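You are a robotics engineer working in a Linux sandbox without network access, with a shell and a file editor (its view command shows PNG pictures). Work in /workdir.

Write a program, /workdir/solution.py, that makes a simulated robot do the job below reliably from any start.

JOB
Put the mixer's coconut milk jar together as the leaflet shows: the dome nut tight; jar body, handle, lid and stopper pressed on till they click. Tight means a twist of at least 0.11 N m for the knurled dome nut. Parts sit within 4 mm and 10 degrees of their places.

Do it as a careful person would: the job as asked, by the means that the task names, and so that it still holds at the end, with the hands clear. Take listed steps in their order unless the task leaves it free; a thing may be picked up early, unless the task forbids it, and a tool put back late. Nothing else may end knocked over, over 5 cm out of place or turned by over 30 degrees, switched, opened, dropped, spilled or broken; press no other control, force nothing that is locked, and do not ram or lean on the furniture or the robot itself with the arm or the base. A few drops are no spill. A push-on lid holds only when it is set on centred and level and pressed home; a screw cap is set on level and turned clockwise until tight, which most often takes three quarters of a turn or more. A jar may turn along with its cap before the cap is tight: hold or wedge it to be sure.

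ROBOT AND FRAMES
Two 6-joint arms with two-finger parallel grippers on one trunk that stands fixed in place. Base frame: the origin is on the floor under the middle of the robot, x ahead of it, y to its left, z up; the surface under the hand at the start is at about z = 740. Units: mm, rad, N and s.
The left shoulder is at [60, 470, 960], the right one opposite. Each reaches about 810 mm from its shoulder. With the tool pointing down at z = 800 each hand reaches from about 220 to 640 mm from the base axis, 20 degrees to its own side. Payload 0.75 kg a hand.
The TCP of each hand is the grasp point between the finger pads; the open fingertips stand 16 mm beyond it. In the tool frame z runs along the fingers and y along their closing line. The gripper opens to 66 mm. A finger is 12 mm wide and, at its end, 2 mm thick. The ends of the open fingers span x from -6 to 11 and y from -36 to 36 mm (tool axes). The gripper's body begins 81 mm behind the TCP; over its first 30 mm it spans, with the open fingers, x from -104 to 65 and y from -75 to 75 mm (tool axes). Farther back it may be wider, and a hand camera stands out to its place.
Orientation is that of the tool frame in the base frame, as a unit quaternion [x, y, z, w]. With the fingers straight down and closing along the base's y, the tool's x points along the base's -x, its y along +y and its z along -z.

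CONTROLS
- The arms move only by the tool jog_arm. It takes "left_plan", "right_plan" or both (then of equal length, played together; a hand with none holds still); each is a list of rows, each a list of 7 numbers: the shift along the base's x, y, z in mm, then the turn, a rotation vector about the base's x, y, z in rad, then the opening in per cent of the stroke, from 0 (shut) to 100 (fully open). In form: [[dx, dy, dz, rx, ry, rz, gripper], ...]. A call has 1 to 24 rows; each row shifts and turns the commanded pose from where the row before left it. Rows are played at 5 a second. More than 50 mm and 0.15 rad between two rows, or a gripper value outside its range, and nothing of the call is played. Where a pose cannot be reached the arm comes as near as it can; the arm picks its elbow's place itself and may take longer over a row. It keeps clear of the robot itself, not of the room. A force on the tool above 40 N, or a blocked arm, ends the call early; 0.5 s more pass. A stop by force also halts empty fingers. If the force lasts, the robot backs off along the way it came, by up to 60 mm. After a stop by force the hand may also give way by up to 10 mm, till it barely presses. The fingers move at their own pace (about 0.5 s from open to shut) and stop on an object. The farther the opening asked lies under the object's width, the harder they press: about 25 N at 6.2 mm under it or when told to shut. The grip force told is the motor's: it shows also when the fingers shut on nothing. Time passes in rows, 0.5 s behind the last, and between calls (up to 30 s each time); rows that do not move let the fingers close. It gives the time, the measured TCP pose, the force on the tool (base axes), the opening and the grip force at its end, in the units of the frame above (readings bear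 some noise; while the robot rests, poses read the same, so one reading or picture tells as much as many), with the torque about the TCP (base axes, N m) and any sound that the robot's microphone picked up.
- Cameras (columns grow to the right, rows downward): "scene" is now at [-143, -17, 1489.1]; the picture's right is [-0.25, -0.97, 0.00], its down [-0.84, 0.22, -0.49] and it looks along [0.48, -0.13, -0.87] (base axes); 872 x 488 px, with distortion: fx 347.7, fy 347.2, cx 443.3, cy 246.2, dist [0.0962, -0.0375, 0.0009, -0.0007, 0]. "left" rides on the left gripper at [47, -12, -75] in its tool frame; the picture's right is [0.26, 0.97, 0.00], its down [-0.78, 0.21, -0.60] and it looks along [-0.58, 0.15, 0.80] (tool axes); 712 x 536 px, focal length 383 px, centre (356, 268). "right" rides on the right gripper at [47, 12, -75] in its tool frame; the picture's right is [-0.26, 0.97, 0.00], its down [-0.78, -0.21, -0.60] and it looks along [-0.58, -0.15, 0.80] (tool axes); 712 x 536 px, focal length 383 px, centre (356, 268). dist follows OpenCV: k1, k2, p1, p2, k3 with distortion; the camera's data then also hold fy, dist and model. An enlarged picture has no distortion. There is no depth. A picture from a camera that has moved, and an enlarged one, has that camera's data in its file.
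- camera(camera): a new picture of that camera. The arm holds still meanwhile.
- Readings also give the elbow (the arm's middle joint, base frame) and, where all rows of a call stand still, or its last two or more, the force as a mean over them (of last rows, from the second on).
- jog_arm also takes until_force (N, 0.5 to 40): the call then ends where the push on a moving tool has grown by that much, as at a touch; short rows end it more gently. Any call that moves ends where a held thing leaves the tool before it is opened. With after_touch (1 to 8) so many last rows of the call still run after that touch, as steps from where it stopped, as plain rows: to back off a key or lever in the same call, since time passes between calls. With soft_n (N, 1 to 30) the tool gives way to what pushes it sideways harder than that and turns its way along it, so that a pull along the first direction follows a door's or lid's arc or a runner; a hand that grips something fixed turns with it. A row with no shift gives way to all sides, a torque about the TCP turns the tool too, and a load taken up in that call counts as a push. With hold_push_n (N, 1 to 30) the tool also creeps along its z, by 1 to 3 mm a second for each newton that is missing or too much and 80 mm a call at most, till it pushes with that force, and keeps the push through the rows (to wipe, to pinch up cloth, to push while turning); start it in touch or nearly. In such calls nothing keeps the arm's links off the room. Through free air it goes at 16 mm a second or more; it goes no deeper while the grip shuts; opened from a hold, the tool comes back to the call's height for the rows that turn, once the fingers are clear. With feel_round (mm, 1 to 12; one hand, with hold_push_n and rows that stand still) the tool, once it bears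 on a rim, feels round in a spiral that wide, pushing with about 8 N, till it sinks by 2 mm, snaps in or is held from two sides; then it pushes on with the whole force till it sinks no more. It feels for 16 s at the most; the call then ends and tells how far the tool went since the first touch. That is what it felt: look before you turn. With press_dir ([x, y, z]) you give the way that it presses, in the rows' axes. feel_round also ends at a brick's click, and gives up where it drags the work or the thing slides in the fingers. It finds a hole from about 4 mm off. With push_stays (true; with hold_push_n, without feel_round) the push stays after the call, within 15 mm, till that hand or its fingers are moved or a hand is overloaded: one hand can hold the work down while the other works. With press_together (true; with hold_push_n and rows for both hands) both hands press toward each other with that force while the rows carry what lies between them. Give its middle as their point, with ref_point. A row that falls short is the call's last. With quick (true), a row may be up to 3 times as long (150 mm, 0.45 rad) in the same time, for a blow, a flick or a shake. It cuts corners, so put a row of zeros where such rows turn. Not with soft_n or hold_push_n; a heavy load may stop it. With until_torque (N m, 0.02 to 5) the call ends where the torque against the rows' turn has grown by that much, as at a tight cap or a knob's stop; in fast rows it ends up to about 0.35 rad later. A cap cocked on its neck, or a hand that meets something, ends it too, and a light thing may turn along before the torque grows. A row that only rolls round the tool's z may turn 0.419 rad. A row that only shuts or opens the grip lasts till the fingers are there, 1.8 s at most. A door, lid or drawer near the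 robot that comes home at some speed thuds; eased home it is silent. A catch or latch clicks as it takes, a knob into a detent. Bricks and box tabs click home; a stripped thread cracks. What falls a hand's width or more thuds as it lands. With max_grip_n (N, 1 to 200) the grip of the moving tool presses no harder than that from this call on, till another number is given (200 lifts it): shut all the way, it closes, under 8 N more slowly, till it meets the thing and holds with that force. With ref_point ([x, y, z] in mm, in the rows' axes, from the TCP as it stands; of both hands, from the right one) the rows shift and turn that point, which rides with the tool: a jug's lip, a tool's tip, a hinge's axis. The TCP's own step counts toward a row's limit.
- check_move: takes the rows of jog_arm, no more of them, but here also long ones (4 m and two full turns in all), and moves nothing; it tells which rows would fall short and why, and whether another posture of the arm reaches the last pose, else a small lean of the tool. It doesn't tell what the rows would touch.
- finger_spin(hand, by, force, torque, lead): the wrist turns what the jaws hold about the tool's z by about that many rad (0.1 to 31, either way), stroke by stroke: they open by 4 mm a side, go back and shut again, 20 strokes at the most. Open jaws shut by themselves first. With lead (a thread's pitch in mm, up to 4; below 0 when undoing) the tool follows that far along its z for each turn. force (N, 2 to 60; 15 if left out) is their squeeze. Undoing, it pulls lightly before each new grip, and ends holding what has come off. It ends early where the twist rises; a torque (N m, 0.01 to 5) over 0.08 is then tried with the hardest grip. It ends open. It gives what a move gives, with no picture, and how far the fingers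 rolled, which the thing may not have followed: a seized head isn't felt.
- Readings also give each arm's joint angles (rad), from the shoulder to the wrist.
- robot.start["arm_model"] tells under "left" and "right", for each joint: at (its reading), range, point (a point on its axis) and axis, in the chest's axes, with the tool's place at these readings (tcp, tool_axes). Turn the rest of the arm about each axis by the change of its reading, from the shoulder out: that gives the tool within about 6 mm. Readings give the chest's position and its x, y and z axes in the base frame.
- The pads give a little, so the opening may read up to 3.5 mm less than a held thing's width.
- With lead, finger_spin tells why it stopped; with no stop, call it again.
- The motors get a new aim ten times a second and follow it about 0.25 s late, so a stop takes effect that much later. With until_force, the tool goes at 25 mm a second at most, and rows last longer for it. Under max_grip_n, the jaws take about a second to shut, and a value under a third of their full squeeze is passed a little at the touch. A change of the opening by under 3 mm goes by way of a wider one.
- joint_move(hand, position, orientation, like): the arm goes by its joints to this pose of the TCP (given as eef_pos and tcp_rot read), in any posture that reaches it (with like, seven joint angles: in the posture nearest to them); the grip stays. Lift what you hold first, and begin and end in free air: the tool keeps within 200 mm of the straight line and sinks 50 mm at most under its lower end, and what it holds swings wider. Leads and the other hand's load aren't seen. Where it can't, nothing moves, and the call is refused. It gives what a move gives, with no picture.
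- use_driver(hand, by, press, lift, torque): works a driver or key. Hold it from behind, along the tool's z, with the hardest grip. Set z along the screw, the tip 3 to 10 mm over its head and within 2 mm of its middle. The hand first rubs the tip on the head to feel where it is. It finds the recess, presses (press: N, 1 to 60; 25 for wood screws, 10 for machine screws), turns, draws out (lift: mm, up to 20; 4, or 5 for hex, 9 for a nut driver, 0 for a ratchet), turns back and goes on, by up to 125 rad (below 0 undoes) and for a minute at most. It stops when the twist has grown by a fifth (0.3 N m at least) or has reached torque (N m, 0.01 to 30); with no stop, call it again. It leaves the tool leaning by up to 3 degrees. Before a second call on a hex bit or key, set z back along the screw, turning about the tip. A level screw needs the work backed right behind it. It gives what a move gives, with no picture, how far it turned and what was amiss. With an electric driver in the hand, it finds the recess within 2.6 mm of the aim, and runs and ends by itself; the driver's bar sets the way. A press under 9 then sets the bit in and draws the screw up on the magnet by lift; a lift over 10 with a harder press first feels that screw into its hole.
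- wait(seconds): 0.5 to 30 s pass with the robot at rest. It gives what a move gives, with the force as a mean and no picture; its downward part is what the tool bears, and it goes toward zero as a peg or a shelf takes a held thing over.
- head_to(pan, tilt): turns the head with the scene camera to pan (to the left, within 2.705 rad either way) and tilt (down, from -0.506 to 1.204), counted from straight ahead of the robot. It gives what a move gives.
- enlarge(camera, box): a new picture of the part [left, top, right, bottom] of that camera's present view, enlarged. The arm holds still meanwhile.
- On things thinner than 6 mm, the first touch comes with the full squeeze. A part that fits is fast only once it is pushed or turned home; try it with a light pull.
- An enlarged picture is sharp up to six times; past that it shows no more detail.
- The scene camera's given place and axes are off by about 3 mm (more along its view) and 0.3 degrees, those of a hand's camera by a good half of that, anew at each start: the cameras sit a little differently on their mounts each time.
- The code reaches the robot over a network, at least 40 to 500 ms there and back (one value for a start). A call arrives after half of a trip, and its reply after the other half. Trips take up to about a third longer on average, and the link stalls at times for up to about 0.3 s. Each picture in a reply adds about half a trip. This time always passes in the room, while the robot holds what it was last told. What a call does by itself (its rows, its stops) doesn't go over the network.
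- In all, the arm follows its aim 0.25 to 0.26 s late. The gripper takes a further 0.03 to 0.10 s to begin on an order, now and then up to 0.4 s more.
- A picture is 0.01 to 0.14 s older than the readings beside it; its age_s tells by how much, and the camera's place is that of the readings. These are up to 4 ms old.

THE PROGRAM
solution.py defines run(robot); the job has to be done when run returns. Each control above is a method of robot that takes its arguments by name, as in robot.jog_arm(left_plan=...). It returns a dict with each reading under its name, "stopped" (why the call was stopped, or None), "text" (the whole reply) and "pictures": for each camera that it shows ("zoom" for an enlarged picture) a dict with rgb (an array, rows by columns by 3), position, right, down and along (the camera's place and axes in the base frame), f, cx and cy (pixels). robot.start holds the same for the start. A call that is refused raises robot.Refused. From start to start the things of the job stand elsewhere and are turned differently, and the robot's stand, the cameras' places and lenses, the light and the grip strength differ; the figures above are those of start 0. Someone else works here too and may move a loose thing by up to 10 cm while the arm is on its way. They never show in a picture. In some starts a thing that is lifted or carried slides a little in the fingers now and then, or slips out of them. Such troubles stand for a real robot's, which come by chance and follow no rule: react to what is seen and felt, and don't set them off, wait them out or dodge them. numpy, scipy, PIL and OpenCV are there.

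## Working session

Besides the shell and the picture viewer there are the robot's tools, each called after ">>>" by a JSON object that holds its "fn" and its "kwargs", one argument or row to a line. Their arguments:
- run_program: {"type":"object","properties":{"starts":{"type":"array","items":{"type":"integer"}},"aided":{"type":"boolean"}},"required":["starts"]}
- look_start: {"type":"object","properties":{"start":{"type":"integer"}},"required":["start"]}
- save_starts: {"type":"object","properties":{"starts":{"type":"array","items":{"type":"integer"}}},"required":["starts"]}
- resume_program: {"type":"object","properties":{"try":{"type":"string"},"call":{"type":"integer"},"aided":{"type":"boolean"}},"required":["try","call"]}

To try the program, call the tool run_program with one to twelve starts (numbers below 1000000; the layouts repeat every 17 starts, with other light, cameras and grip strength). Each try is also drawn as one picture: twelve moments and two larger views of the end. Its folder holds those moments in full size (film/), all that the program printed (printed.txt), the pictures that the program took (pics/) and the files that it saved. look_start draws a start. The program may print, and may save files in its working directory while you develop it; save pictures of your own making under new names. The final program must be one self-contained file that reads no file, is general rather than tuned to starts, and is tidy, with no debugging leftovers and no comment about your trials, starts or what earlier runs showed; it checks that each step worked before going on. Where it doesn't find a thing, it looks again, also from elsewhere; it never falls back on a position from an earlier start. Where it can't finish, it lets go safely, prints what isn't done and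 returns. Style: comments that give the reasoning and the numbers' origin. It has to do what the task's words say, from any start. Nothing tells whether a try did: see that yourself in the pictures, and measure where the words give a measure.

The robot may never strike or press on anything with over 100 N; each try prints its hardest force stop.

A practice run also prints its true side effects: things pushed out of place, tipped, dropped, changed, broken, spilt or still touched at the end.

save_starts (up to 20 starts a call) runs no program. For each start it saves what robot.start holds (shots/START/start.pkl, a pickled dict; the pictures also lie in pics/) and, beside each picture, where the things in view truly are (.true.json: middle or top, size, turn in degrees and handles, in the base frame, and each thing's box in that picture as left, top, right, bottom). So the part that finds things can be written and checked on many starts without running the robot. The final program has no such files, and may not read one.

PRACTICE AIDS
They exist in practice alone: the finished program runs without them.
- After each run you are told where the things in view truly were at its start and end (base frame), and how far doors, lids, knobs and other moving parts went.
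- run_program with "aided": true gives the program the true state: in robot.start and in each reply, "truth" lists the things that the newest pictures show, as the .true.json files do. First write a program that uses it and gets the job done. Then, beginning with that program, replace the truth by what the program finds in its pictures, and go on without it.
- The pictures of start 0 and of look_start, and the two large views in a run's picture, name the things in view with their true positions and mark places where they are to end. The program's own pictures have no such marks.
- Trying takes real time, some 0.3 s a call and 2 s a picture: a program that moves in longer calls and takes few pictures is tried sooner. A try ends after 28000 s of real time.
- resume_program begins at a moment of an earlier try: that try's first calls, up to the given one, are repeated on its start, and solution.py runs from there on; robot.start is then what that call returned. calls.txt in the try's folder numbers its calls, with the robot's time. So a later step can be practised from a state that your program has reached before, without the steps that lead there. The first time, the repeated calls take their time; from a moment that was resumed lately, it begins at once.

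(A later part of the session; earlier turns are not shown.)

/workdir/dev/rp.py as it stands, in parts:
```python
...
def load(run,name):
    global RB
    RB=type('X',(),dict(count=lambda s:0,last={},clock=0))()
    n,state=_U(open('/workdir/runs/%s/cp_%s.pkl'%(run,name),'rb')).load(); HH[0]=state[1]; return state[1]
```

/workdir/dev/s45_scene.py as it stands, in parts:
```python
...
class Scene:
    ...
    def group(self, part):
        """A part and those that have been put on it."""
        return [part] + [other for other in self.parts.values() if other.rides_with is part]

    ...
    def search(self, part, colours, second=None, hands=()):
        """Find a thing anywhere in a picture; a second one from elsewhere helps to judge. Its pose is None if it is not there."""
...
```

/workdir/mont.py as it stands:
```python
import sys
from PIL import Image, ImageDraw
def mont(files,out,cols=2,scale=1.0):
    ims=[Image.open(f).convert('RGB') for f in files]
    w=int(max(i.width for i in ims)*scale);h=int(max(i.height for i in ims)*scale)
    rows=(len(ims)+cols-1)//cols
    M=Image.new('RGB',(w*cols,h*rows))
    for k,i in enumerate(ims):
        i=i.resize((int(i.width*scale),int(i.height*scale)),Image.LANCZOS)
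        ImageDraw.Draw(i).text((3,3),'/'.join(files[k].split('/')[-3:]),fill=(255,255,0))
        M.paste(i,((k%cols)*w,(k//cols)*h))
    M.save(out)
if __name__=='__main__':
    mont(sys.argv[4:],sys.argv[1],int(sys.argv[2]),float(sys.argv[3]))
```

```bash
cd /workdir/runs/054_start70; rm -f /tmp/m.png; python3 /workdir/mont.py /tmp/m.png 2 0.6 look060.jpg look061.jpg; python3 - <<'E'
import pickle,numpy as np
np.set_printoptions(precision=2,suppress=True,linewidth=200)
L=pickle.load(open('log.pkl','rb'))
for i in range(255,270):
    n,k,r=L[i]
    if 'right_eef_pos' in r:
        t=r.get('truth'); t=t['things'] if isinstance(t,dict) else t
        print(i,n,len(k.get('right_plan',[])),r['clock'],r['right_eef_pos'],r['right_contact_force'],r['right_grip_width'],r.get('heard'),r['stopped'])
    else: print(i,n)
    t=r.get('truth'); t=t['things'] if isinstance(t,dict) else t
    if t: print('     ',[(x['name'][-10:],[int(v) for v in x['centre']],x['yaw']) for x in t if 'board' in x['name'] or 'foot' in x['name'] or 'gasket' in x['name']])
print(np.array(L[263][1]['right_plan']))
E
sed -n 260,268p calls.txt | cut -c1-200
```

```text
255 jog_arm 3 310.4 [378.8, -262.3, 771.4] [0.7, 0.7, 2.7] 37.1 None None
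      [('jar foot', [327, -36, 779], -91.0), ('red gasket', [537, -416, 756], 146.0), ('arts board', [412, -336, 753], -88.0), ('arts board', [438, 180, 788], -90.0)]
256 camera
      [('jar foot', [327, -36, 779], -91.0), ('red gasket', [537, -416, 756], 146.0), ('arts board', [412, -336, 753], -88.0), ('arts board', [438, 180, 788], -90.0)]
257 jog_arm 1 311.5 [379.0, -260.2, 770.9] [0.0, -0.2, -1.0] 37.1 None None
      [('jar foot', [327, -36, 779], -91.0), ('red gasket', [537, -416, 756], 146.0), ('arts board', [412, -336, 753], -88.0), ('arts board', [438, 180, 788], -90.0)]
258 jog_arm 1 312.3 [378.6, -261.5, 770.9] [-1.8, -0.5, -1.4] 37.1 None None
      [('jar foot', [327, -36, 779], -91.0), ('red gasket', [537, -416, 756], 146.0), ('arts board', [412, -336, 753], -88.0), ('arts board', [438, 180, 788], -90.0)]
259 jog_arm 1 313.6 [378.5, -261.3, 770.9] [-0.9, 1.0, 1.0] 17.2 None None
      [('jar foot', [327, -36, 779], -91.0), ('red gasket', [537, -417, 756], 146.0), ('arts board', [412, -337, 753], -88.0), ('arts board', [438, 180, 788], -90.0)]
260 jog_arm 2 314.7 [376.9, -263.2, 793.0] [-0.9, -1.1, -10.3] 17.1 None None
      [('jar foot', [327, -36, 779], -91.0), ('red gasket', [536, -417, 760], 146.0), ('arts board', [411, -337, 767], -88.0), ('arts board', [438, 180, 788], -90.0)]
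261 camera
      [('jar foot', [327, -36, 779], -91.0), ('red gasket', [536, -417, 760], 146.0), ('arts board', [411, -337, 767], -88.0), ('arts board', [438, 180, 788], -90.0)]
262 enlarge
      [('jar foot', [327, -36, 779], -91.0), ('red gasket', [536, -417, 760], 146.0), ('arts board', [411, -337, 767], -88.0), ('arts board', [438, 180, 788], -90.0)]
263 jog_arm 14 319.0 [333.6, -37.3, 845.1] [-5.8, -9.5, 0.3] 16.9 None None
      [('jar foot', [330, -23, 779], -92.0), ('red gasket', [433, -307, 763], 121.0), ('arts board', [354, -179, 782], -114.0), ('arts board', [438, 180, 788], -90.0)]
264 camera
      [('jar foot', [330, -23, 779], -92.0), ('red gasket', [433, -307, 763], 121.0), ('arts board', [354, -179, 782], -114.0), ('arts board', [438, 180, 788], -90.0)]
265 enlarge
      [('jar foot', [330, -23, 779], -92.0), ('red gasket', [433, -307, 763], 121.0), ('arts board', [354, -179, 782], -114.0), ('arts board', [438, 180, 788], -90.0)]
266 camera
      [('jar foot', [330, -23, 779], -92.0), ('red gasket', [433, -307, 763], 121.0), ('arts board', [354, -179, 782], -114.0), ('arts board', [438, 180, 788], -90.0)]
267 enlarge
      [('jar foot', [330, -23, 779], -92.0), ('red gasket', [433, -307, 763], 121.0), ('arts board', [354, -179, 782], -114.0), ('arts board', [438, 180, 788], -90.0)]
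268 jog_arm 18 326.4 [339.4, -519.0, 1062.6] [6.2, -1.2, 2.1] 16.9 None None
      [('jar foot', [330, -23, 779], -92.0), ('red gasket', [433, -307, 763], 121.0), ('arts board', [438, 180, 788], -90.0), ('arts board', [354, -179, 782], -114.0)]
269 enlarge
      [('jar foot', [330, -23, 779], -92.0), ('red gasket', [433, -307, 763], 121.0), ('arts board', [438, 180, 788], -90.0), ('arts board', [354, -179, 782], -114.0)]
[[ -1.26  -0.86   7.88  -0.     0.     0.01   0.  ]
 [ -0.52  -0.13  10.14   0.     0.     0.     0.  ]
 [ -1.78   9.81  -7.42  -0.01   0.02  -0.07   0.  ]
 [  2.23  20.78   3.11   0.    -0.01  -0.13   0.  ]
 [  0.78  21.01   3.12   0.    -0.    -0.13   0.  ]
 [ -0.69  21.15   3.13   0.    -0.    -0.13   0.  ]
 [ -2.16  21.18   3.14   0.    -0.    -0.13   0.  ]
 [ -3.64  21.11   3.14   0.01  -0.    -0.13   0.  ]
 [ -5.1   20.94   3.13   0.01  -0.    -0.13   0.  ]
 [ -6.55  20.67   3.11   0.01  -0.    -0.12   0.  ]
 [ -7.98  20.29   3.09   0.01  -0.    -0.12   0.  ]
 [ -9.37  19.82   3.07   0.01  -0.    -0.12   0.  ]
 [-10.73  19.25   3.03   0.01  -0.    -0.12   0.  ]
 [ -5.86   9.39   1.5    0.    -0.    -0.06   0.  ]]
260 314.7 s jog_arm
261 314.8 s camera
262 314.9 s enlarge
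263 319.0 s jog_arm
264 319.1 s camera
265 319.3 s enlarge
266 321.2 s camera
267 321.4 s enlarge
268 326.4 s jog_arm
```

View /workdir/runs/054_start70/look063.jpg

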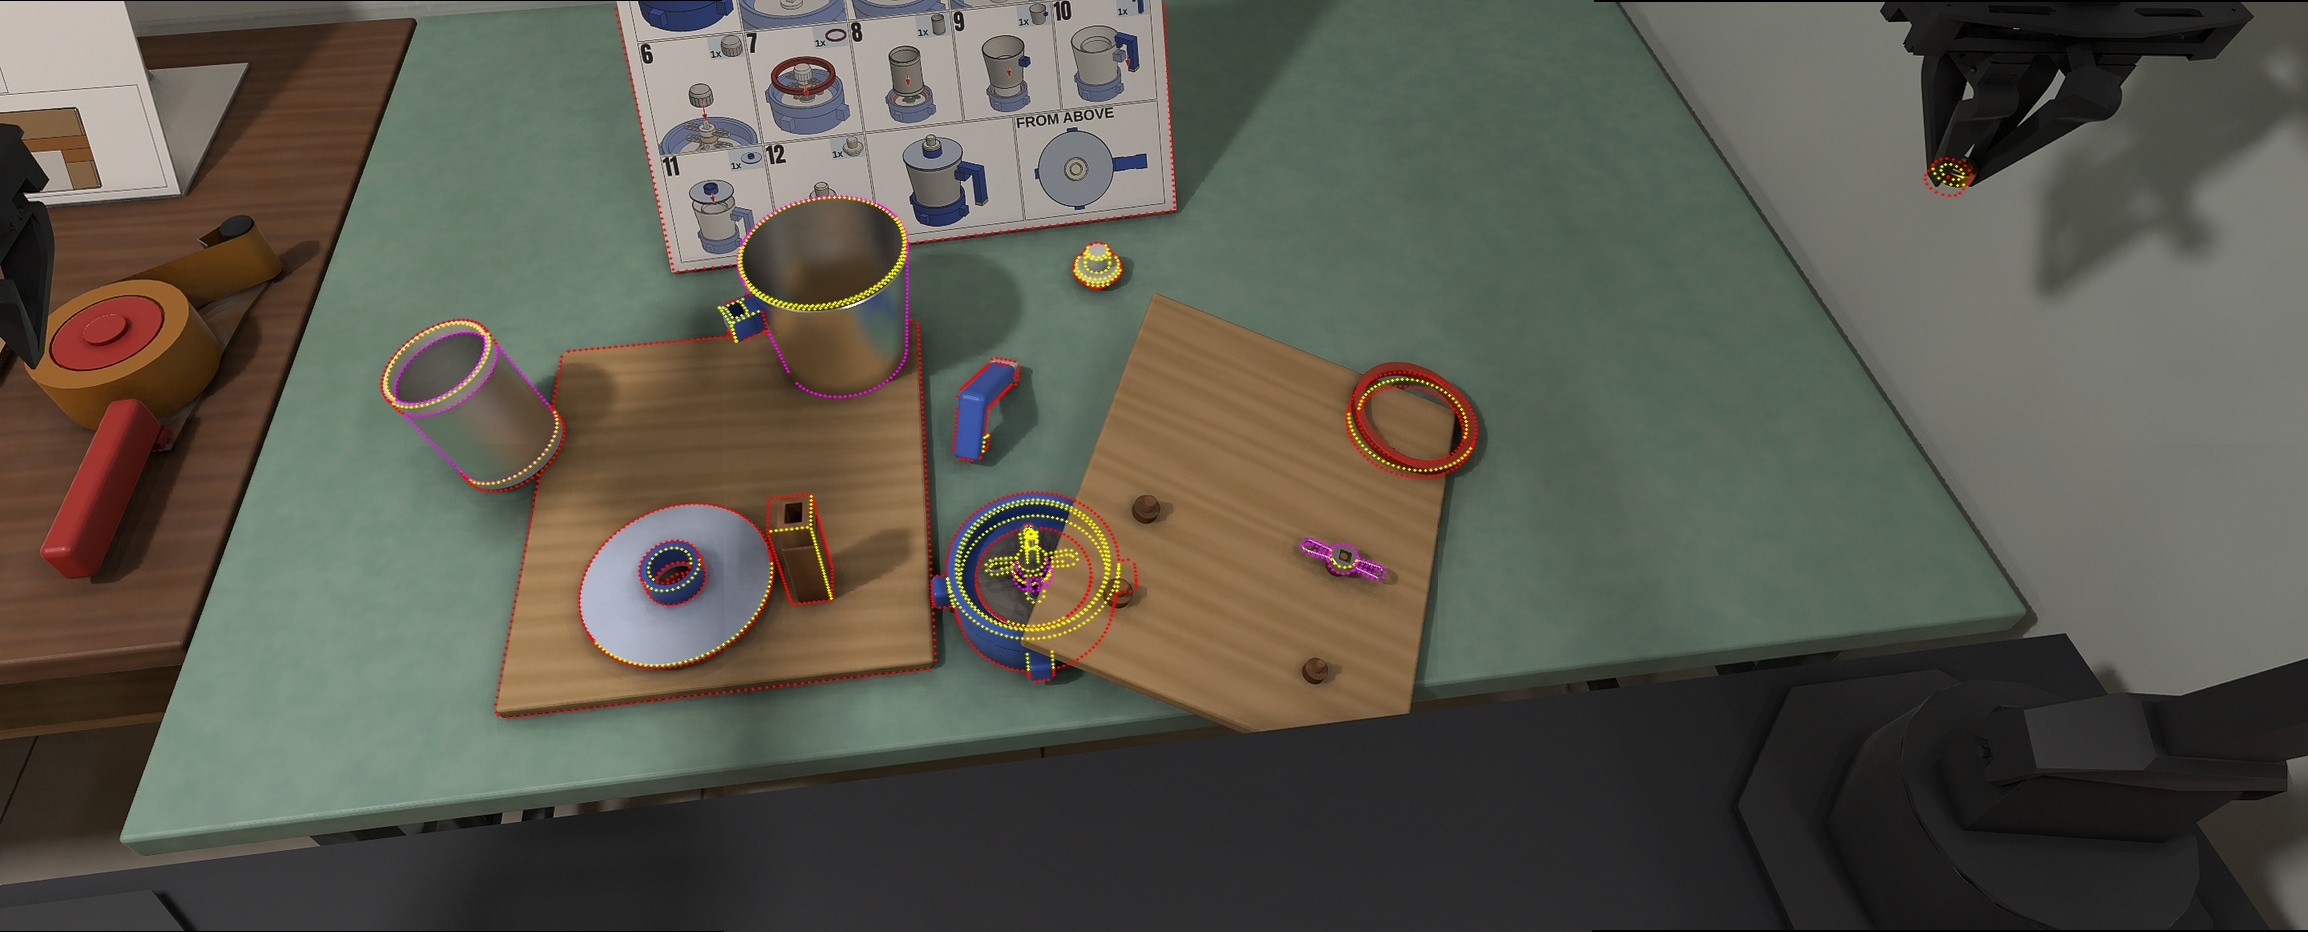

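```bash
cd /workdir; cat > /tmp/a.py <<'E'
import pickle,numpy as np,glob,re
np.set_printoptions(precision=1,suppress=True,linewidth=200)
for d in sorted(glob.glob('runs/05[04]_start*')+glob.glob('runs/04[6-9]_start*')):
    try: L=pickle.load(open(d+'/log.pkl','rb')); T=open(d+'/log.txt').read().split('\n')
    except Exception as e: continue
    out=[]
    cur=None
    for j,l in enumerate(T):
        if l.startswith('====='): cur=l.split()[1]
        if l.startswith(' TOOK') and cur in('bush','spacer','four-armed','two-armed') and cur[:4] not in [o[:4] for o in out]:
            n=int(re.search(r'#(\d+)',[x for x in T[:j] if x.startswith('  L')][-1]).group(1))
            i=max(i for i in range(n) if L[i][0]=='jog_arm'); h='right' if 'right_plan' in L[i][1] else 'left'
            ih=re.search(r'inhand \[(.*?)\]',l).group(1).split()
            out.append('%s w%.1f dz%s f%.0f>%.0f'%(cur[:4],L[i][2][h+'_grip_width'],ih[2],L[i-1][2][h+'_contact_force'][2],L[i][2][h+'_contact_force'][2]))
    print(d[5:],' | '.join(out))
E
python3 /tmp/a.py
```

```text
046_start34 bush w22.4 dz-0.9 f0>-4 | four w24.7 dz-0.3 f-0>-5 | spac w16.9 dz-1.3 f2>-5 | two- w17.4 dz-0.4 f0>-4
046_start35 bush w22.4 dz-2. f-1>-4 | four w25.2 dz-1.1 f-1>-3 | spac w17.3 dz0.1 f-0>-5 | two- w17.8 dz-0.8 f1>-4
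046_start36 bush w23.3 dz-2.3 f1>-4 | four w24.9 dz0. f3>-4 | spac w16.5 dz-0.2 f-0>-3 | two- w17.7 dz-0.3 f0>-5
046_start37 bush w22.3 dz0. f-0>-5 | four w24.9 dz-0.2 f1>-4 | spac w17.5 dz-0.8 f0>-4 | two- w17.4 dz-0.2 f-1>-5
046_start38 bush w22.3 dz-1. f1>-3 | four w25.0 dz-0.5 f-0>-5 | spac w17.0 dz1.6 f-1>-5 | two- w17.4 dz0.3 f0>-5
046_start39 bush w23.0 dz-1.6 f-0>-5 | four w24.8 dz-1.2 f1>-4 | spac w17.4 dz-0.5 f-0>-4 | two- w17.6 dz0.9 f-0>-5
048_start46 bush w22.8 dz-0.3 f0>-4 | four w24.6 dz0.7 f0>-4 | spac w17.2 dz-0.1 f-1>-4 | two- w17.8 dz-1.4 f0>-4
049_start47 bush w23.6 dz-0.6 f1>-5 | four w25.2 dz0. f-1>-5 | spac w17.6 dz0.6 f1>-4 | two- w17.8 dz-1.6 f-0>-5
049_start48 
049_start49 bush w23.2 dz-0. f-0>-4 | four w25.0 dz-0.6 f-0>-4 | spac w16.5 dz2.2 f0>-4 | two- w17.7 dz2.7 f-0>-2
049_start50 
049_start57 bush w22.2 dz-1.7 f0>-4 | four w24.9 dz-0.7 f-0>-4 | spac w17.5 dz-0.8 f0>-4 | two- w17.4 dz-0.5 f-0>-5
049_start58 bush w23.7 dz-1.3 f0>-4 | four w25.4 dz-0.6 f2>-4 | spac w17.1 dz-1.1 f0>-3 | two- w17.4 dz-1. f1>-4
049_start59 bush w23.3 dz-0.8 f-0>-4 | four w25.0 dz-0.5 f0>-5 | spac w17.8 dz-0.9 f0>-4 | two- w17.3 dz-1.3 f-0>-4
049_start60 bush w22.1 dz-0. f0>-4 | four w24.5 dz2.7 f0>-5 | spac w16.7 dz0.7 f-0>-4 | two- w17.3 dz-0.6 f-0>-4
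049_start61 bush w23.6 dz-0.6 f0>-5 | four w24.9 dz-0.9 f0>-5 | spac w17.1 dz-1.8 f0>-4 | two- w17.7 dz-1.2 f-0>-5
049_start62 bush w22.5 dz0.1 f0>-4 | four w24.6 dz0.1 f2>-5 | spac w17.2 dz1.3 f0>-5 | two- w17.4 dz-0.4 f-1>-4
050_start51 bush w22.3 dz-2.4 f0>-5 | four w25.8 dz-2.2 f1>-4 | spac w16.4 dz-2. f0>-5 | two- w17.4 dz-2. f0>-3
050_start52 bush w23.3 dz-1.2 f0>-4 | four w24.9 dz-1.7 f0>-5 | spac w17.7 dz-0.8 f-1>-4 | two- w17.6 dz-0.4 f0>-6
050_start53 bush w23.4 dz-1.7 f0>-4 | four w25.8 dz-2.6 f3>-5 | spac w17.5 dz-0.6 f0>-4 | two- w17.4 dz0.2 f1>-3
050_start54 bush w23.0 dz-0.3 f-0>-4 | four w24.5 dz0.1 f1>-4 | spac w17.3 dz-0.6 f-0>-4 | two- w17.5 dz-1.6 f1>-4
050_start55 bush w22.3 dz-1.1 f1>-4 | four w24.9 dz0.3 f0>-5 | spac w17.0 dz-0.4 f-0>-4 | two- w17.5 dz-0.8 f0>-4
050_start56 bush w23.4 dz-0.9 f0>-3 | four w24.9 dz-0.3 f-1>-5 | spac w17.6 dz-1.8 f0>-5 | two- w17.5 dz-1.7 f0>-4
050_start63 bush w22.6 dz-0.5 f-0>-4 | four w24.6 dz1.2 f-0>-6 | spac w16.8 dz-1.9 f0>-5 | two- w17.6 dz-0.4 f1>-4
050_start64 bush w22.6 dz0.3 f-1>-5 | four w25.1 dz-0.9 f3>-4 | spac w17.3 dz1.3 f0>-4 | two- w17.6 dz0.4 f-0>-5
050_start65 bush w22.1 dz-1.4 f0>-5 | four w25.5 dz-1. f5>-4 | spac w16.7 dz-0.3 f-0>-5 | two- w17.4 dz-0.8 f0>-5
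050_start66 bush w23.1 dz-2.2 f1>-4 | four w24.9 dz-0.3 f0>-5 | spac w16.8 dz4.7 f0>-5 | two- w17.6 dz-1.5 f1>-3
050_start67 bush w22.3 dz-0.7 f0>-4 | four w24.8 dz-0.6 f1>-5 | spac w16.8 dz-0.3 f-2>-4 | two- w17.5 dz-1.6 f0>-5
050_start78 bush w23.8 dz-0.9 f-0>-4 | four w24.7 dz0.1 f-0>-5 | spac w17.9 dz-1.2 f0>-5 | two- w17.5 dz1.2 f0>-4
054_start68 bush w23.2 dz-1.1 f1>-3 | four w25.0 dz0.1 f0>-5 | spac w16.9 dz-0.2 f-0>-4 | two- w17.8 dz0.7 f0>-4
054_start69 bush w23.7 dz-2.2 f0>-4 | four w24.8 dz-1.1 f1>-4 | spac w17.5 dz-0.5 f-1>-4 | two- w17.3 dz-0.7 f-0>-5
054_start70 bush w24.1 dz-1.9 f-0>-5 | four w26.2 dz-1.3 f1>-6 | spac w17.1 dz-0.7 f1>-10
054_start71 bush w23.4 dz0.5 f0>-4 | four w24.9 dz-0.7 f0>-5 | spac w16.5 dz-0.5 f-0>-4 | two- w17.6 dz0.3 f-0>-4
054_start72 bush w22.2 dz-1.6 f-0>-4 | four w24.8 dz0.7 f-0>-5 | spac w16.9 dz-0.3 f-1>-4
054_start73 bush w22.5 dz-1.2 f-1>-4 | four w24.8 dz-0.8 f-0>-5 | spac w16.9 dz-1. f-0>-5 | two- w17.4 dz-0.8 f0>-4
054_start74 bush w23.1 dz-3.2 f1>-4 | four w24.9 dz-0.4 f-1>-4 | spac w16.9 dz-1.2 f1>-5 | two- w17.5 dz-0.3 f-0>-4
054_start75 bush w23.5 dz-1.1 f0>-5 | four w25.4 dz-0.3 f0>-4 | spac w17.8 dz0.1 f0>-4 | two- w17.6 dz0.2 f0>-5
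054_start76 bush w23.8 dz-1.3 f-0>-4 | four w26.0 dz-1.1 f2>-5 | spac w17.0 dz-1.9 f-0>-5 | two- w17.3 dz-0.6 f-0>-5
054_start77 bush w23.5 dz-1.3 f0>-4 | four w24.8 dz1.7 f0>-5 | spac w17.1 dz2.8 f0>-4 | two- w17.6 dz-1.4 f0>-5
054_start79 bush w22.7 dz0. f-1>-5
054_start80 bush w23.1 dz-1.5 f-0>-4 | four w25.4 dz0.4 f1>-4 | spac w16.8 dz-0.1 f0>-4 | two- w17.6 dz0.4 f0>-4
```

View /workdir/runs/054_start70/look060.jpg

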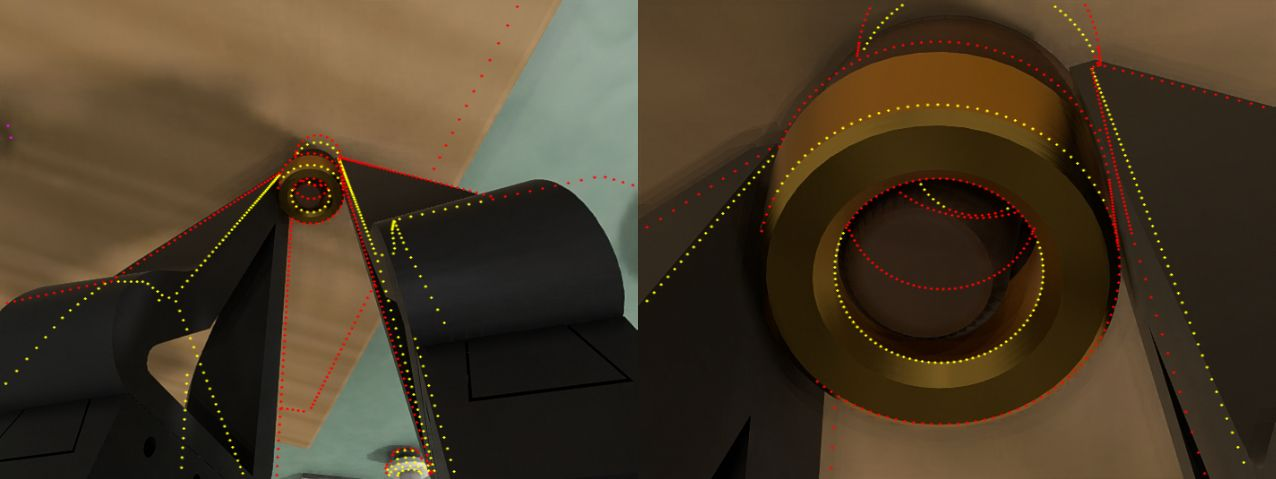

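```bash
cd /workdir/runs/054_start70; cat > /tmp/calls.py <<'E'
import pickle,numpy as np,sys
np.set_printoptions(precision=1,suppress=True,linewidth=200)
L=pickle.load(open('/workdir/runs/%s/log.pkl'%sys.argv[1],'rb')); key=sys.argv[2]
for rg in sys.argv[3:]:
  a,b=map(int,rg.split('-'))
  for i in range(a,b+1):
    n,k,r=L[i]
    if n in('jog_arm','joint_move'):
        h='right' if 'right_plan' in k or k.get('hand')=='right' else 'left'; P=np.array(k.get(h+'_plan',[[0]*7]))
        t=r.get('truth'); t=t['things'] if isinstance(t,dict) else t
        print(i,h[0],len(P),P[:,:3].sum(0),'g%.0f'%P[-1,6],r[h+'_eef_pos'],'F',r[h+'_contact_force'],'w',r[h+'_grip_width'],r.get('heard') or '',(r['stopped'] or '')[:20],[(np.round(x['centre'],1).tolist(),x['tilt']) for x in t or [] if key in x['name']])
  print()
E
python3 /tmp/calls.py 054_start70 bush 78-86 109-115 138-144 166-177; sed -n '/===== bush #67/,/RECOVER/p' log.txt | sed 's/TRUE//; s/  */ /g; s/\[ /[/g' | cut -c1-150; rm -f /tmp/m.png; python3 /workdir/mont.py /tmp/m.png 2 0.8 look019.jpg look020.jpg
```

```text
78 r 1 [4.4 6.5 7.6] g65 [343.6, -124.7, 779.9] F [0.2, -0.1, -0.5] w 43.0   [([340.0, -128.0, 744.0], 0)]
79 r 1 [ 3.6  3.3 10.4] g65 [343.6, -123.2, 783.3] F [-1.8, -0.1, -4.3] w 43.0   [([340.0, -128.0, 744.0], 0)]
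80 r 3 [ -6.8  -9.  -47. ] g65 [343.3, -123.6, 755.4] F [-0.9, -0.7, 13.1] w 43.5   [([340.0, -128.0, 744.0], 0)]
82 r 1 [3.3 4.8 1.5] g65 [343.5, -123.6, 755.4] F [-6.9, -10.8, 15.3] w 43.7   [([340.0, -128.0, 744.0], 0)]
83 r 1 [-0.8 -0.5 -2. ] g65 [343.6, -123.6, 755.4] F [-5.3, -7.5, 16.1] w 44.0   [([340.0, -128.0, 744.0], 0)]
84 r 1 [-0.5 -0.3 -1.8] g65 [343.7, -123.6, 755.4] F [-4.3, -7.0, 20.3] w 43.6   [([340.0, -128.0, 744.0], 0)]
85 r 1 [-0.5 -0.3 -1.7] g65 [343.7, -123.6, 755.4] F [-5.2, -7.3, 21.5] w 44.0   [([340.0, -128.0, 744.0], 0)]
86 r 1 [1.2 1.7 7.3] g0 [342.6, -122.5, 755.5] F [-1.1, 0.7, 0.1] w 22.4  stopped in row 1 (ri [([341.0, -128.0, 745.0], 0)]

109 r 3 [ -3.6  -5.1 -36.9] g65 [342.8, -124.8, 755.3] F [0.1, 1.8, 12.3] w 43.3   [([340.0, -128.0, 744.0], 0)]
111 r 1 [4.4 5.8 2.3] g65 [343.6, -124.6, 755.5] F [-8.3, -10.8, 11.9] w 42.5   [([340.0, -128.0, 744.0], 0)]
112 r 1 [-4.3 -4.7 -5.6] g65 [344.1, -124.6, 755.6] F [-0.1, -2.3, 19.0] w 43.7   [([340.0, -128.0, 744.0], 0)]
113 r 1 [3.6 6.  2.2] g65 [344.2, -124.4, 755.4] F [-9.3, -14.3, 20.7] w 44.0   [([340.0, -128.0, 744.0], 0)]
114 r 1 [-2.1 -2.9 -3.3] g65 [344.3, -124.5, 755.4] F [-2.2, -6.2, 23.7] w 44.2   [([340.0, -128.0, 744.0], 0)]
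115 r 1 [2.3 0.6 7.3] g0 [343.8, -124.4, 755.6] F [-0.5, -0.4, 0.7] w 30.2  stopped in row 1 (ri [([341.0, -128.0, 744.0], 0)]

138 r 3 [  0.7   0.3 -33.3] g65 [342.5, -125.7, 755.4] F [-6.7, -8.0, 10.5] w 43.6   [([341.0, -128.0, 744.0], 0)]
140 r 1 [-0.6  2.1 -1.6] g65 [342.8, -125.6, 755.4] F [-10.6, -12.2, 15.9] w 43.3   [([341.0, -128.0, 744.0], 0)]
141 r 1 [ 0.5  0.6 -1.6] g65 [343.3, -125.3, 755.6] F [-12.1, -14.3, 24.3] w 42.2   [([341.0, -128.0, 744.0], 0)]
142 r 1 [-2.2 -2.6 -3.7] g65 [343.8, -125.2, 755.5] F [-7.2, -9.2, 22.0] w 41.1   [([341.0, -128.0, 744.0], 0)]
143 r 1 [-1.2  0.9 -1.8] g65 [344.0, -125.2, 755.5] F [-6.7, -9.3, 25.0] w 40.6   [([341.0, -128.0, 744.0], 0)]
144 r 1 [3.5 0.5 7.9] g0 [343.1, -124.1, 755.6] F [-0.3, 0.7, 1.7] w 35.9  stopped in row 1 (ri [([343.0, -128.0, 744.0], 0)]

166 r 1 [4.3 6.3 8.4] g65 [345.1, -124.7, 779.9] F [2.4, 2.6, -1.1] w 42.8   [([343.0, -128.0, 744.0], 0)]
167 r 1 [3.4 2.3 9. ] g65 [344.3, -124.0, 782.4] F [-0.7, -1.3, -3.6] w 42.8   [([343.0, -128.0, 744.0], 0)]
168 r 3 [ -6.4  -8.2 -46.3] g65 [343.5, -124.9, 755.5] F [0.2, -0.3, 9.3] w 43.4   [([343.0, -128.0, 744.0], 0)]
170 r 1 [5.1 5.9 2.3] g65 [343.9, -124.7, 755.5] F [-8.8, -10.1, 12.1] w 44.0   [([343.0, -128.0, 744.0], 0)]
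171 r 1 [ 0.6  0.5 -1.6] g65 [344.2, -124.4, 755.4] F [-10.3, -12.1, 17.4] w 44.4   [([343.0, -128.0, 744.0], 0)]
172 r 1 [ 0.5  0.3 -1.6] g65 [345.9, -124.2, 755.7] F [-10.8, -14.0, 18.6] w 41.4   [([343.0, -128.0, 744.0], 0)]
173 r 1 [-6.5 -4.4 -5.6] g65 [345.9, -124.2, 755.6] F [-2.8, -5.4, 23.6] w 41.1   [([343.0, -128.0, 744.0], 0)]
174 r 1 [4.9 3.9 9.7] g0 [345.2, -123.5, 755.4] F [-6.8, -8.7, 9.3] w 22.1   [([344.0, -128.0, 747.0], 3)]
175 r 3 [ 3.1  4.7 50.5] g0 [346.8, -122.7, 789.6] F [0.4, 0.1, -4.4] w 22.1   [([345.0, -127.0, 781.0], 3)]

===== bush #67 t102
 L16 #69 r 1.0mm 0.5d | foot 0.92/220 1.7mm 0.3d | bush 0.38/61 2.0mm 0.0d 
 INSPECT L17 #72 1s bush [341. -132. 744.] y0 t0 -> [339. -129. 744.] y0 t0 l bush [340, -128, 744] y-67.0 t0
 PLAN bush 3.1s cost 8.7 (r 297 0>0 [326. -35.])
 L18 #75 r 1.1mm 0.2d | foot 0.83/192 1.3mm 0.3d | bush 0.61/344 2.1mm 0.0d 
 L19 #77 r 1.1mm 0.1d | foot 0.83/212 0.6mm 0.7d | bush 0.69/84 1.1mm 0.0d 
 L20 #81 r 0.3mm 0.2d | foot 0.88/151 0.3mm 0.1d | bush 0.64/104 0.3mm 0.0d 
 #86 STOP stopped in row 1 (right hand): the force on the tool passed its limit at 40 N (the readings are from after the stop); the commanded pose is 
SETBACK #87 the right arm was stopped: stopped in row 1 (right hand): the force on the tool passed its limit at 40 N (the readings are from after the 
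RECOVER #87
```

View /tmp/m.png

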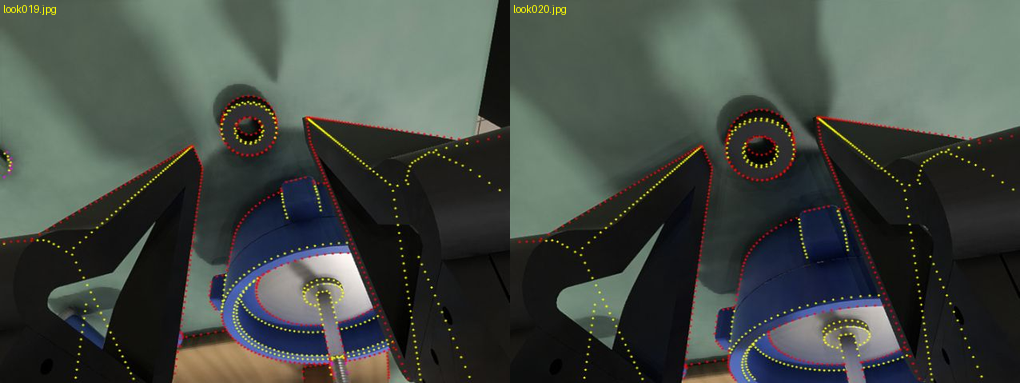

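```bash
cd /workdir; sed -n '/INJECT/,$p' runs/054_start72/log.txt | sed 's/TRUE//; s/  */ /g; s/\[ /[/g' | cut -c1-190 | head -34; echo; sed -n '/===== nut/,$p' runs/054_start76/log.txt | sed 's/TRUE//; s/  */ /g; s/\[ /[/g' | cut -c1-210 | head -80
```

```text
 INJECT drop [431. -243. 816.] y150 t1 rows 4 9
 after spacer [434, -243, 744] y-81.0 t0
SETBACK #146 injected drop of spacer @ ['fit_part', 'put_on', 'fetch']
RECOVER #146
SURVEY L38 #153 foot [372. -85. 779.] y91 t0; spacer [429. -298. 763.] y-86 t0; two-ar [460. -429. 763.] y-86 t0; nut [653. -337. 750.] y0 t0; gasket [631. -473. 755.] y-15 t9; sleeve [610. 
===== spacer #153 t190
 PLAN spacer 12.6s cost 8.4 (r 577 0>0 [372. -85.])
 L39 #156 r 1.2mm 0.4d | spacer 0.14/212 1.4mm 0.0d 
SETBACK #156 the spacer is not where it was @ ['fit_part', 'put_on', 'fetch', 'take', 'expect']
RECOVER #156
SURVEY L40 #163 foot [372. -85. 779.] y91 t0; spacer [430. -297. 763.] y-153 t0; two-ar [459. -429. 763.] y-86 t0; nut [654. -337. 750.] y0 t0; gasket [631. -474. 754.] y-20 t10; sleeve [610
===== spacer #163 t206
 PLAN spacer 8.0s cost 8.5 (r 542 0>0 [372. -86.])
 L41 #166 r 1.3mm 0.3d | spacer 0.16/203 0.9mm 0.0d 
SETBACK #166 the spacer is not where it was @ ['fit_part', 'put_on', 'fetch', 'take', 'expect']
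RECOVER #166
SURVEY L42 #173 foot [372. -86. 779.] y91 t0; spacer [430. -298. 763.] y-152 t0; two-ar [460. -429. 763.] y-86 t0; nut [654. -338. 750.] y0 t0; gasket [633. -476. 752.] y-21 t9; sleeve [610.
===== spacer #173 t220
 PLAN spacer 13.7s cost 8.5 (r 542 0>0 [372. -86.])
 L43 #176 r 0.7mm 0.2d | spacer 0.18/209 4.5mm 0.0d 
SETBACK #176 the spacer is not where it was @ ['fit_part', 'put_on', 'fetch', 'take', 'expect']
RECOVER #176
SURVEY L44 #183 foot [372. -86. 779.] y91 t0; spacer [430. -299. 763.] y-161 t0; two-ar [460. -429. 763.] y-86 t0; nut [654. -338. 750.] y0 t0; gasket [635. -476. 751.] y-21 t9; sleeve [610.
===== spacer #183 t235
 PLAN spacer 5.0s cost 8.4 (r 612 0>0 [372. -86.])
 L45 #186 r 1.4mm 0.2d | spacer 0.22/211 3.0mm 0.0d 
SETBACK #186 the spacer is not where it was @ ['fit_part', 'put_on', 'fetch', 'take', 'expect']
RECOVER #186
SURVEY L46 #193 foot [372. -86. 779.] y91 t0; spacer [429. -299. 763.] y-173 t0; two-ar [460. -429. 763.] y-86 t0; nut [654. -337. 750.] y0 t0; gasket [635. -476. 751.] y-23 t9; sleeve [610.
===== spacer #193 t250
 PLAN spacer 6.1s cost 8.4 (r 542 0>0 [372. -86.])
 L47 #196 r 0.9mm 0.2d | spacer 0.17/205 4.5mm 0.0d 
SETBACK #196 the spacer is not where it was @ ['fit_part', 'put_on', 'fetch', 'take', 'expect']
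END t261 calls 196 cpu 112 mem 338 catches []

===== nut #212 t249
[cp nut call 212]
 L57 #214 r 0.7mm 0.3d | foot 0.97/17 0.5mm 0.2d | nut 0.30/38 1.7mm 0.0d 
 INSPECT L58 #217 6s nut [557. -176. 750.] y0 t0 -> [557. -175. 750.] y0 t0 me nut [550, -171, 750] y-98.0 t0
 PLAN nut 3.1s cost 8.6 (r 17 0>0 [330. -48.])
 L59 #220 r 0.4mm 0.3d | nut 0.38/261 0.6mm 0.0d 
 L60 #222 r 0.1mm 0.0d | nut 0.37/55 0.2mm 0.0d 
 L61 #224 r 0.1mm 0.0d | nut 0.36/70 0.4mm 0.0d 
 L62 #228 r 0.1mm 0.1d | nut 0.43/314 0.3mm 0.5d 
 TOOK w23.4 q [0.53 1.04 0.78 0.03 1.35 1.67] inhand [0. -0.2 -0.2 0.5 0.2 0.1] [558. -174. 775.] y26 t1 me nut [550, -171, 776] y-98.0 t0
 #229 STOP stopped in row 7 (right hand): the held thing left the tool; the commanded pose is now the measured one
SETBACK #230 the right arm was stopped: stopped in row 7 (right hand): the held thing left the tool; the commanded pose is now the measured one @ ['fit_part', 'put_on', 'fetch', 'follow', 'play']
RECOVER #230
SURVEY L63 #237 foot [330. -47. 779.] y91 t0; nut [385. -129. 750.] y0 t0; gasket [573. -291. 755.] y1 t0; sleeve [600. 280. 796.] y1 t13; body [570. 146. 805.] y-16 t2; handle [584. -68. 751.] y-75 t90; lid [3
===== nut #237 t285
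 L64 #239 r 0.2mm 0.1d | foot 0.91/213 0.1mm 0.4d | nut 0.20/39 0.4mm 0.0d 
 INSPECT L65 #242 7s nut [385. -129. 750.] y0 t0 -> [384. -128. 753.] y0 t9 me nut [377, -126, 752] y-119.0 t86
 PLAN nut 1.5s cost 7.1 (r 87 9>0 [330. -47.])
 L66 #245 r 0.6mm 0.1d | foot 0.94/114 0.3mm 0.6d | nut 0.35/268 3.1mm 1.5d 
 L67 #247 r 0.6mm 0.0d | foot 0.89/112 0.1mm 0.2d | nut 0.48/55 1.0mm 0.1d 
 L68 #253 r 0.2mm 0.0d | foot 0.92/102 0.5mm 0.6d | nut 0.45/69 0.8mm 0.3d 
SETBACK #261 the fingers missed the nut @ ['fit_part', 'put_on', 'fetch', 'take']
RECOVER #261
SURVEY L69 #268 foot [330. -47. 779.] y91 t0; nut [380. -134. 750.] y0 t0; gasket [573. -291. 755.] y1 t0; sleeve [600. 279. 796.] y1 t13; body [570. 146. 805.] y-16 t1; handle [584. -68. 751.] y-75 t90; lid [3
===== nut #268 t327
 L70 #270 r 0.5mm 0.1d | foot 0.91/211 0.1mm 0.2d | nut 0.34/39 0.8mm 0.0d 
 INSPECT L71 #273 7s nut [380. -133. 750.] y0 t0 -> [380. -134. 752.] y-178 t90 me nut [373, -130, 752] y-94.0 t86
 PLAN nut 1.2s cost 28.1 (r 673 15>15 [466. -286.][1. 0. 0.]) (r 231 50>40 [453. -324.][0. 0. 1.]) (r 122 0>0 [330. -47.])
 L72 #276 r 0.7mm 0.1d | foot 0.77/77 0.2mm 0.2d | nut 0.16/239 0.9mm 1.8d 
 L73 #278 r 0.2mm 0.4d | foot 0.54/93 0.5mm 1.2d | nut 0.31/52 0.2mm 0.3d 
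 L74 #281 r 0.3mm 0.1d | foot 0.47/66 0.4mm 1.2d | nut 0.41/66 0.3mm 0.7d 
 L75 #287 r 0.3mm 0.2d | foot 0.51/106 0.4mm 0.1d | nut 0.42/294 0.2mm 0.5d 
 TOOK w23.6 q [0.72 0.55 1.78 0.34 0.7 0.5 ] inhand [0.1 0.1 0.1 0.2 0.2 0.4] [381. -134. 778.] y37 t90 me nut [374, -131, 778] y-87.0 t85
 L76 #290 r 0.7mm 0.1d | nut 0.52/281 0.4mm 1.2d 
 L77 #297 r 0.6mm 0.1d | foot 0.95/37 0.3mm 0.3d | nut 0.44/38 0.5mm 0.3d 
 INSPECT L78 #300 13s nut [463. -276. 764.] y-90 t90 -> [463. -274. 763.] y-90 t82 me nut [455, -271, 764] y1.0 t86
 PLAN nut 1.6s cost 19.1 (r 231 42>40 [453. -324.][0. 0. 1.]) (r 122 0>0 [330. -46.])
 L79 #304 r 0.5mm 0.3d | nut 0.41/252 1.8mm 2.0d 
 L80 #306 r 0.5mm 0.2d | nut 0.59/55 0.8mm 0.2d 
 L81 #308 r 0.2mm 0.1d | nut 0.65/71 0.8mm 0.4d 
 L82 #314 r 0.1mm 0.1d | nut 0.26/302 0.7mm 0.3d 
 RECONSIDER nut 7.5mm 12.0d
 L83 #316 r 0.2mm 0.0d | nut 0.31/215 0.7mm 0.7d 
SETBACK #321 the nut slid in the fingers @ ['fit_part', 'put_on', 'fetch', 'take']
RECOVER #321
SURVEY L84 #328 foot [330. -47. 779.] y91 t0; nut [465. -272. 764.] y-88 t83; gasket [572. -291. 755.] y1 t1; sleeve [600. 280. 796.] y1 t13; body [570. 147. 805.] y-16 t1; handle [584. -68. 751.] y-75 t90; lid
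===== nut #328 t412
 L85 #330 r 1.1mm 0.1d | foot 0.94/111 0.6mm 0.1d | nut 0.58/38 0.8mm 0.2d 
 INSPECT L86 #333 9s nut [464. -272. 764.] y-89 t83 -> [464. -272. 763.] y-89 t82 me nut [457, -269, 764] y-1.0 t86
 PLAN nut 2.2s cost 19.1 (r 231 42>40 [357. -192.][0. 0. 1.]) (r 262 0>0 [330. -46.])
 L87 #337 r 0.8mm 0.3d | nut 0.40/253 1.8mm 1.9d 
 L88 #339 r 0.8mm 0.1d | nut 0.57/56 0.9mm 0.3d 
 L89 #343 r 0.3mm 0.1d | nut 0.66/70 0.8mm 0.2d 
 L90 #348 r 0.3mm 0.1d | nut 0.30/300 0.7mm 0.6d 
 RECONSIDER nut 6.0mm 12.9d
 L91 #350 r 0.3mm 0.1d | nut 0.27/269 0.6mm 1.0d 
 TOOK w23.1 q [0.68 0.93 1.16 -0.5 1.65 2.48] inhand [-3.9 -1.6 4. 1. -12.5 0.8] [463. -277. 788.] y86 t96 me nut [457, -269, 790] y-1.0 t86
 L92 #354 r 0.2mm 0.1d | nut 0.32/270 1.0mm 0.8d 
SETBACK #357 the right arm cannot reach that far @ ['fit_part', 'put_on', 'fetch', 'set_down', 'let_go', 'back_off', 'line', 'joints_for']
RECOVER #357
RECOVER #357
END t463 calls 357 cpu 157 mem 339 catches []
```

```bash
cd /workdir; F='s/TRUE//; s/  */ /g; s/\[ /[/g'; for r in 77 69 75; do echo "--- $r"; grep -n -B7 -A1 'slid in\|no hand\|no free' runs/054_start$r/log.txt | grep -v '^--' | sed "$F" | cut -c1-185 | head -36; done
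```

```text
--- 77
144-===== nut #335 t389
145- L87 #337 r 0.6mm 0.2d | foot 0.83/220 0.2mm 0.0d | nut 0.29/11 0.1mm 0.2d 
146- INSPECT L88 #340 8s foot [343. -52. 779.] y94 t0 -> [343. -52. 779.] y94 t0 r foot [343, -50, 779] y-86.0 t0
147- L89 #343 r 1.0mm 0.1d | foot 0.76/615 0.4mm 0.0d | nut 0.12/263 0.5mm 0.3d off [-0.2 0.4 -0.3] rot [-0.6 0.2 0. ] r foot [343, -50, 779] y-86.0 t0 | me nut [321, 29, 752] y-13.0 t8
148- MISFIT inf
149- L90 #345 r 0.9mm 0.1d | foot 0.74/163 0.8mm 0.2d | nut 0.16/34 0.2mm 0.1d 
150- INSPECT L91 #348 7s nut [317. 28. 762.] y0 t0 -> [323. 25. 759.] y2 t14 me nut [321, 29, 752] y-13.0 t86
151:SETBACK #348 no hand has a way to bring the nut to its place @ ['fit_part', 'put_on', 'fetch', 'plan']
152-RECOVER #348
401-===== stopper #969 t1365
402- L229 #971 r 0.6mm 0.2d | lid 0.86/58 0.1mm 0.3d 
403- INSPECT L230 #972 0s stopper NONE -> NONE topper [349, -132, 755] y-70.0 t119
404- L231 #974 r 0.8mm 0.2d | lid 0.81/93 0.1mm 0.2d 
405- INSPECT L232 #975 1s stopper NONE -> [349. -131. 756.] y-0 t0 topper [349, -132, 755] y-70.0 t119
406- L233 #977 r 0.5mm 0.2d | lid 0.87/20 0.2mm 0.2d | stoppe 0.60/57 1.1mm 0.0d 
407- INSPECT L234 #980 3s stopper [348. -132. 756.] y-0 t0 -> [348. -135. 756.] y164 t119 topper [349, -132, 755] y-70.0 t119
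408:SETBACK #980 no hand has a way to bring the stopper to its place @ ['fit_part', 'put_on', 'fetch', 'plan']
409-RECOVER #980
410-SURVEY L235 #987 foot [351. -62. 779.] y36 t0; stoppe [348. -134. 756.] y165 t119; small [410. -307. 753.] y-80 t0; large [422. 165. 788.] y-94 t0; leafle [706. -77. 873.] y-97 t0
411-===== stopper #987 t1394
412- L236 #989 r 0.5mm 0.1d | stoppe 0.84/69 0.9mm 0.3d 
413- INSPECT L237 #992 3s stopper [348. -135. 757.] y165 t120 -> [348. -135. 756.] y157 t120 topper [349, -132, 755] y-70.0 t119
414:SETBACK #992 no hand has a way to bring the stopper to its place @ ['fit_part', 'put_on', 'fetch', 'plan']
415-END t1401 calls 992 cpu 551 mem 343 catches [1, 1, 1]
--- 69
98- PLAN nut 1.4s cost 17.1 (r 650 30>30 [483. -132.][0. 0. 1.]) (r 52 0>0 [400. -36.])
99- L61 #246 r 0.9mm 0.1d | foot 0.83/66 0.3mm 0.6d | nut 0.33/226 1.7mm 0.0d 
100- L62 #248 r 0.1mm 0.0d | foot 0.98/9 0.3mm 0.2d | nut 0.61/57 0.4mm 0.0d 
101- L63 #251 r 0.1mm 0.0d | nut 0.77/64 0.5mm 0.0d 
102- L64 #258 r 0.1mm 0.0d | foot 1.00/8 0.2mm 0.0d | nut 0.32/314 0.4mm 0.4d 
103- RECONSIDER nut 6.5mm 1.2d
104- L65 #260 r 0.1mm 0.0d | foot 1.00/8 0.2mm 0.0d | nut 0.54/265 0.4mm 0.3d 
105:SETBACK #265 the nut slid in the fingers @ ['fit_part', 'put_on', 'fetch', 'take']
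106-RECOVER #265
327- INSPECT L186 #819 5s stopper [354. -143. 759.] y-61 t53 -> [354. -144. 758.] y-61 t53 topper [355, -143, 759] y72.0 t54
328- PLAN stopper 5.6s cost 13.1 (r 126 35>40 [403. -45.])
329- L187 #823 r 1.1mm 0.3d | stoppe 0.65/293 1.6mm 0.6d 
330- L188 #825 r 0.3mm 0.2d | stoppe 0.72/87 0.6mm 0.3d 
331- L189 #831 r 0.1mm 0.1d | stoppe 0.71/108 0.1mm 0.0d 
332- L190 #839 r 0.3mm 0.2d | stoppe 0.65/256 0.0mm 1.4d 
333- TOOK w18.3 q [1.1 0.49 1.97 -0.97 0.72 -2.89] inhand [-0.4 -0.7 -0.2 0.9 0.2 0.7] [353. -147. 786.] y-59 t53 topper [354, -146, 786] y72.0 t53
334:SETBACK #839 there is no free way for the right arm @ ['fit_part', 'put_on', 'fetch', 'carry', 'travel', 'plan_route']
335-RECOVER #839
--- 75
132- PLAN nut 1.9s cost 14.3 (r 366 10>10 [507. -168.][0. 0. 1.]) (r 367 0>0 [321. -158.])
133- L84 #328 r 1.4mm 0.2d | nut 0.30/249 0.9mm 0.0d 
134- L85 #330 r 1.3mm 0.3d | nut 0.30/54 0.6mm 0.0d 
135- L86 #333 r 0.2mm 0.2d | nut 0.34/70 0.7mm 0.0d 
136- L87 #339 r 0.2mm 0.1d | nut 0.34/299 1.1mm 0.2d 
137- RECONSIDER nut 6.1mm 11.9d
138- L88 #341 r 0.2mm 0.1d | nut 0.28/252 0.6mm 0.4d 
139:SETBACK #346 the nut slid in the fingers @ ['fit_part', 'put_on', 'fetch', 'take']
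140-RECOVER #346
```

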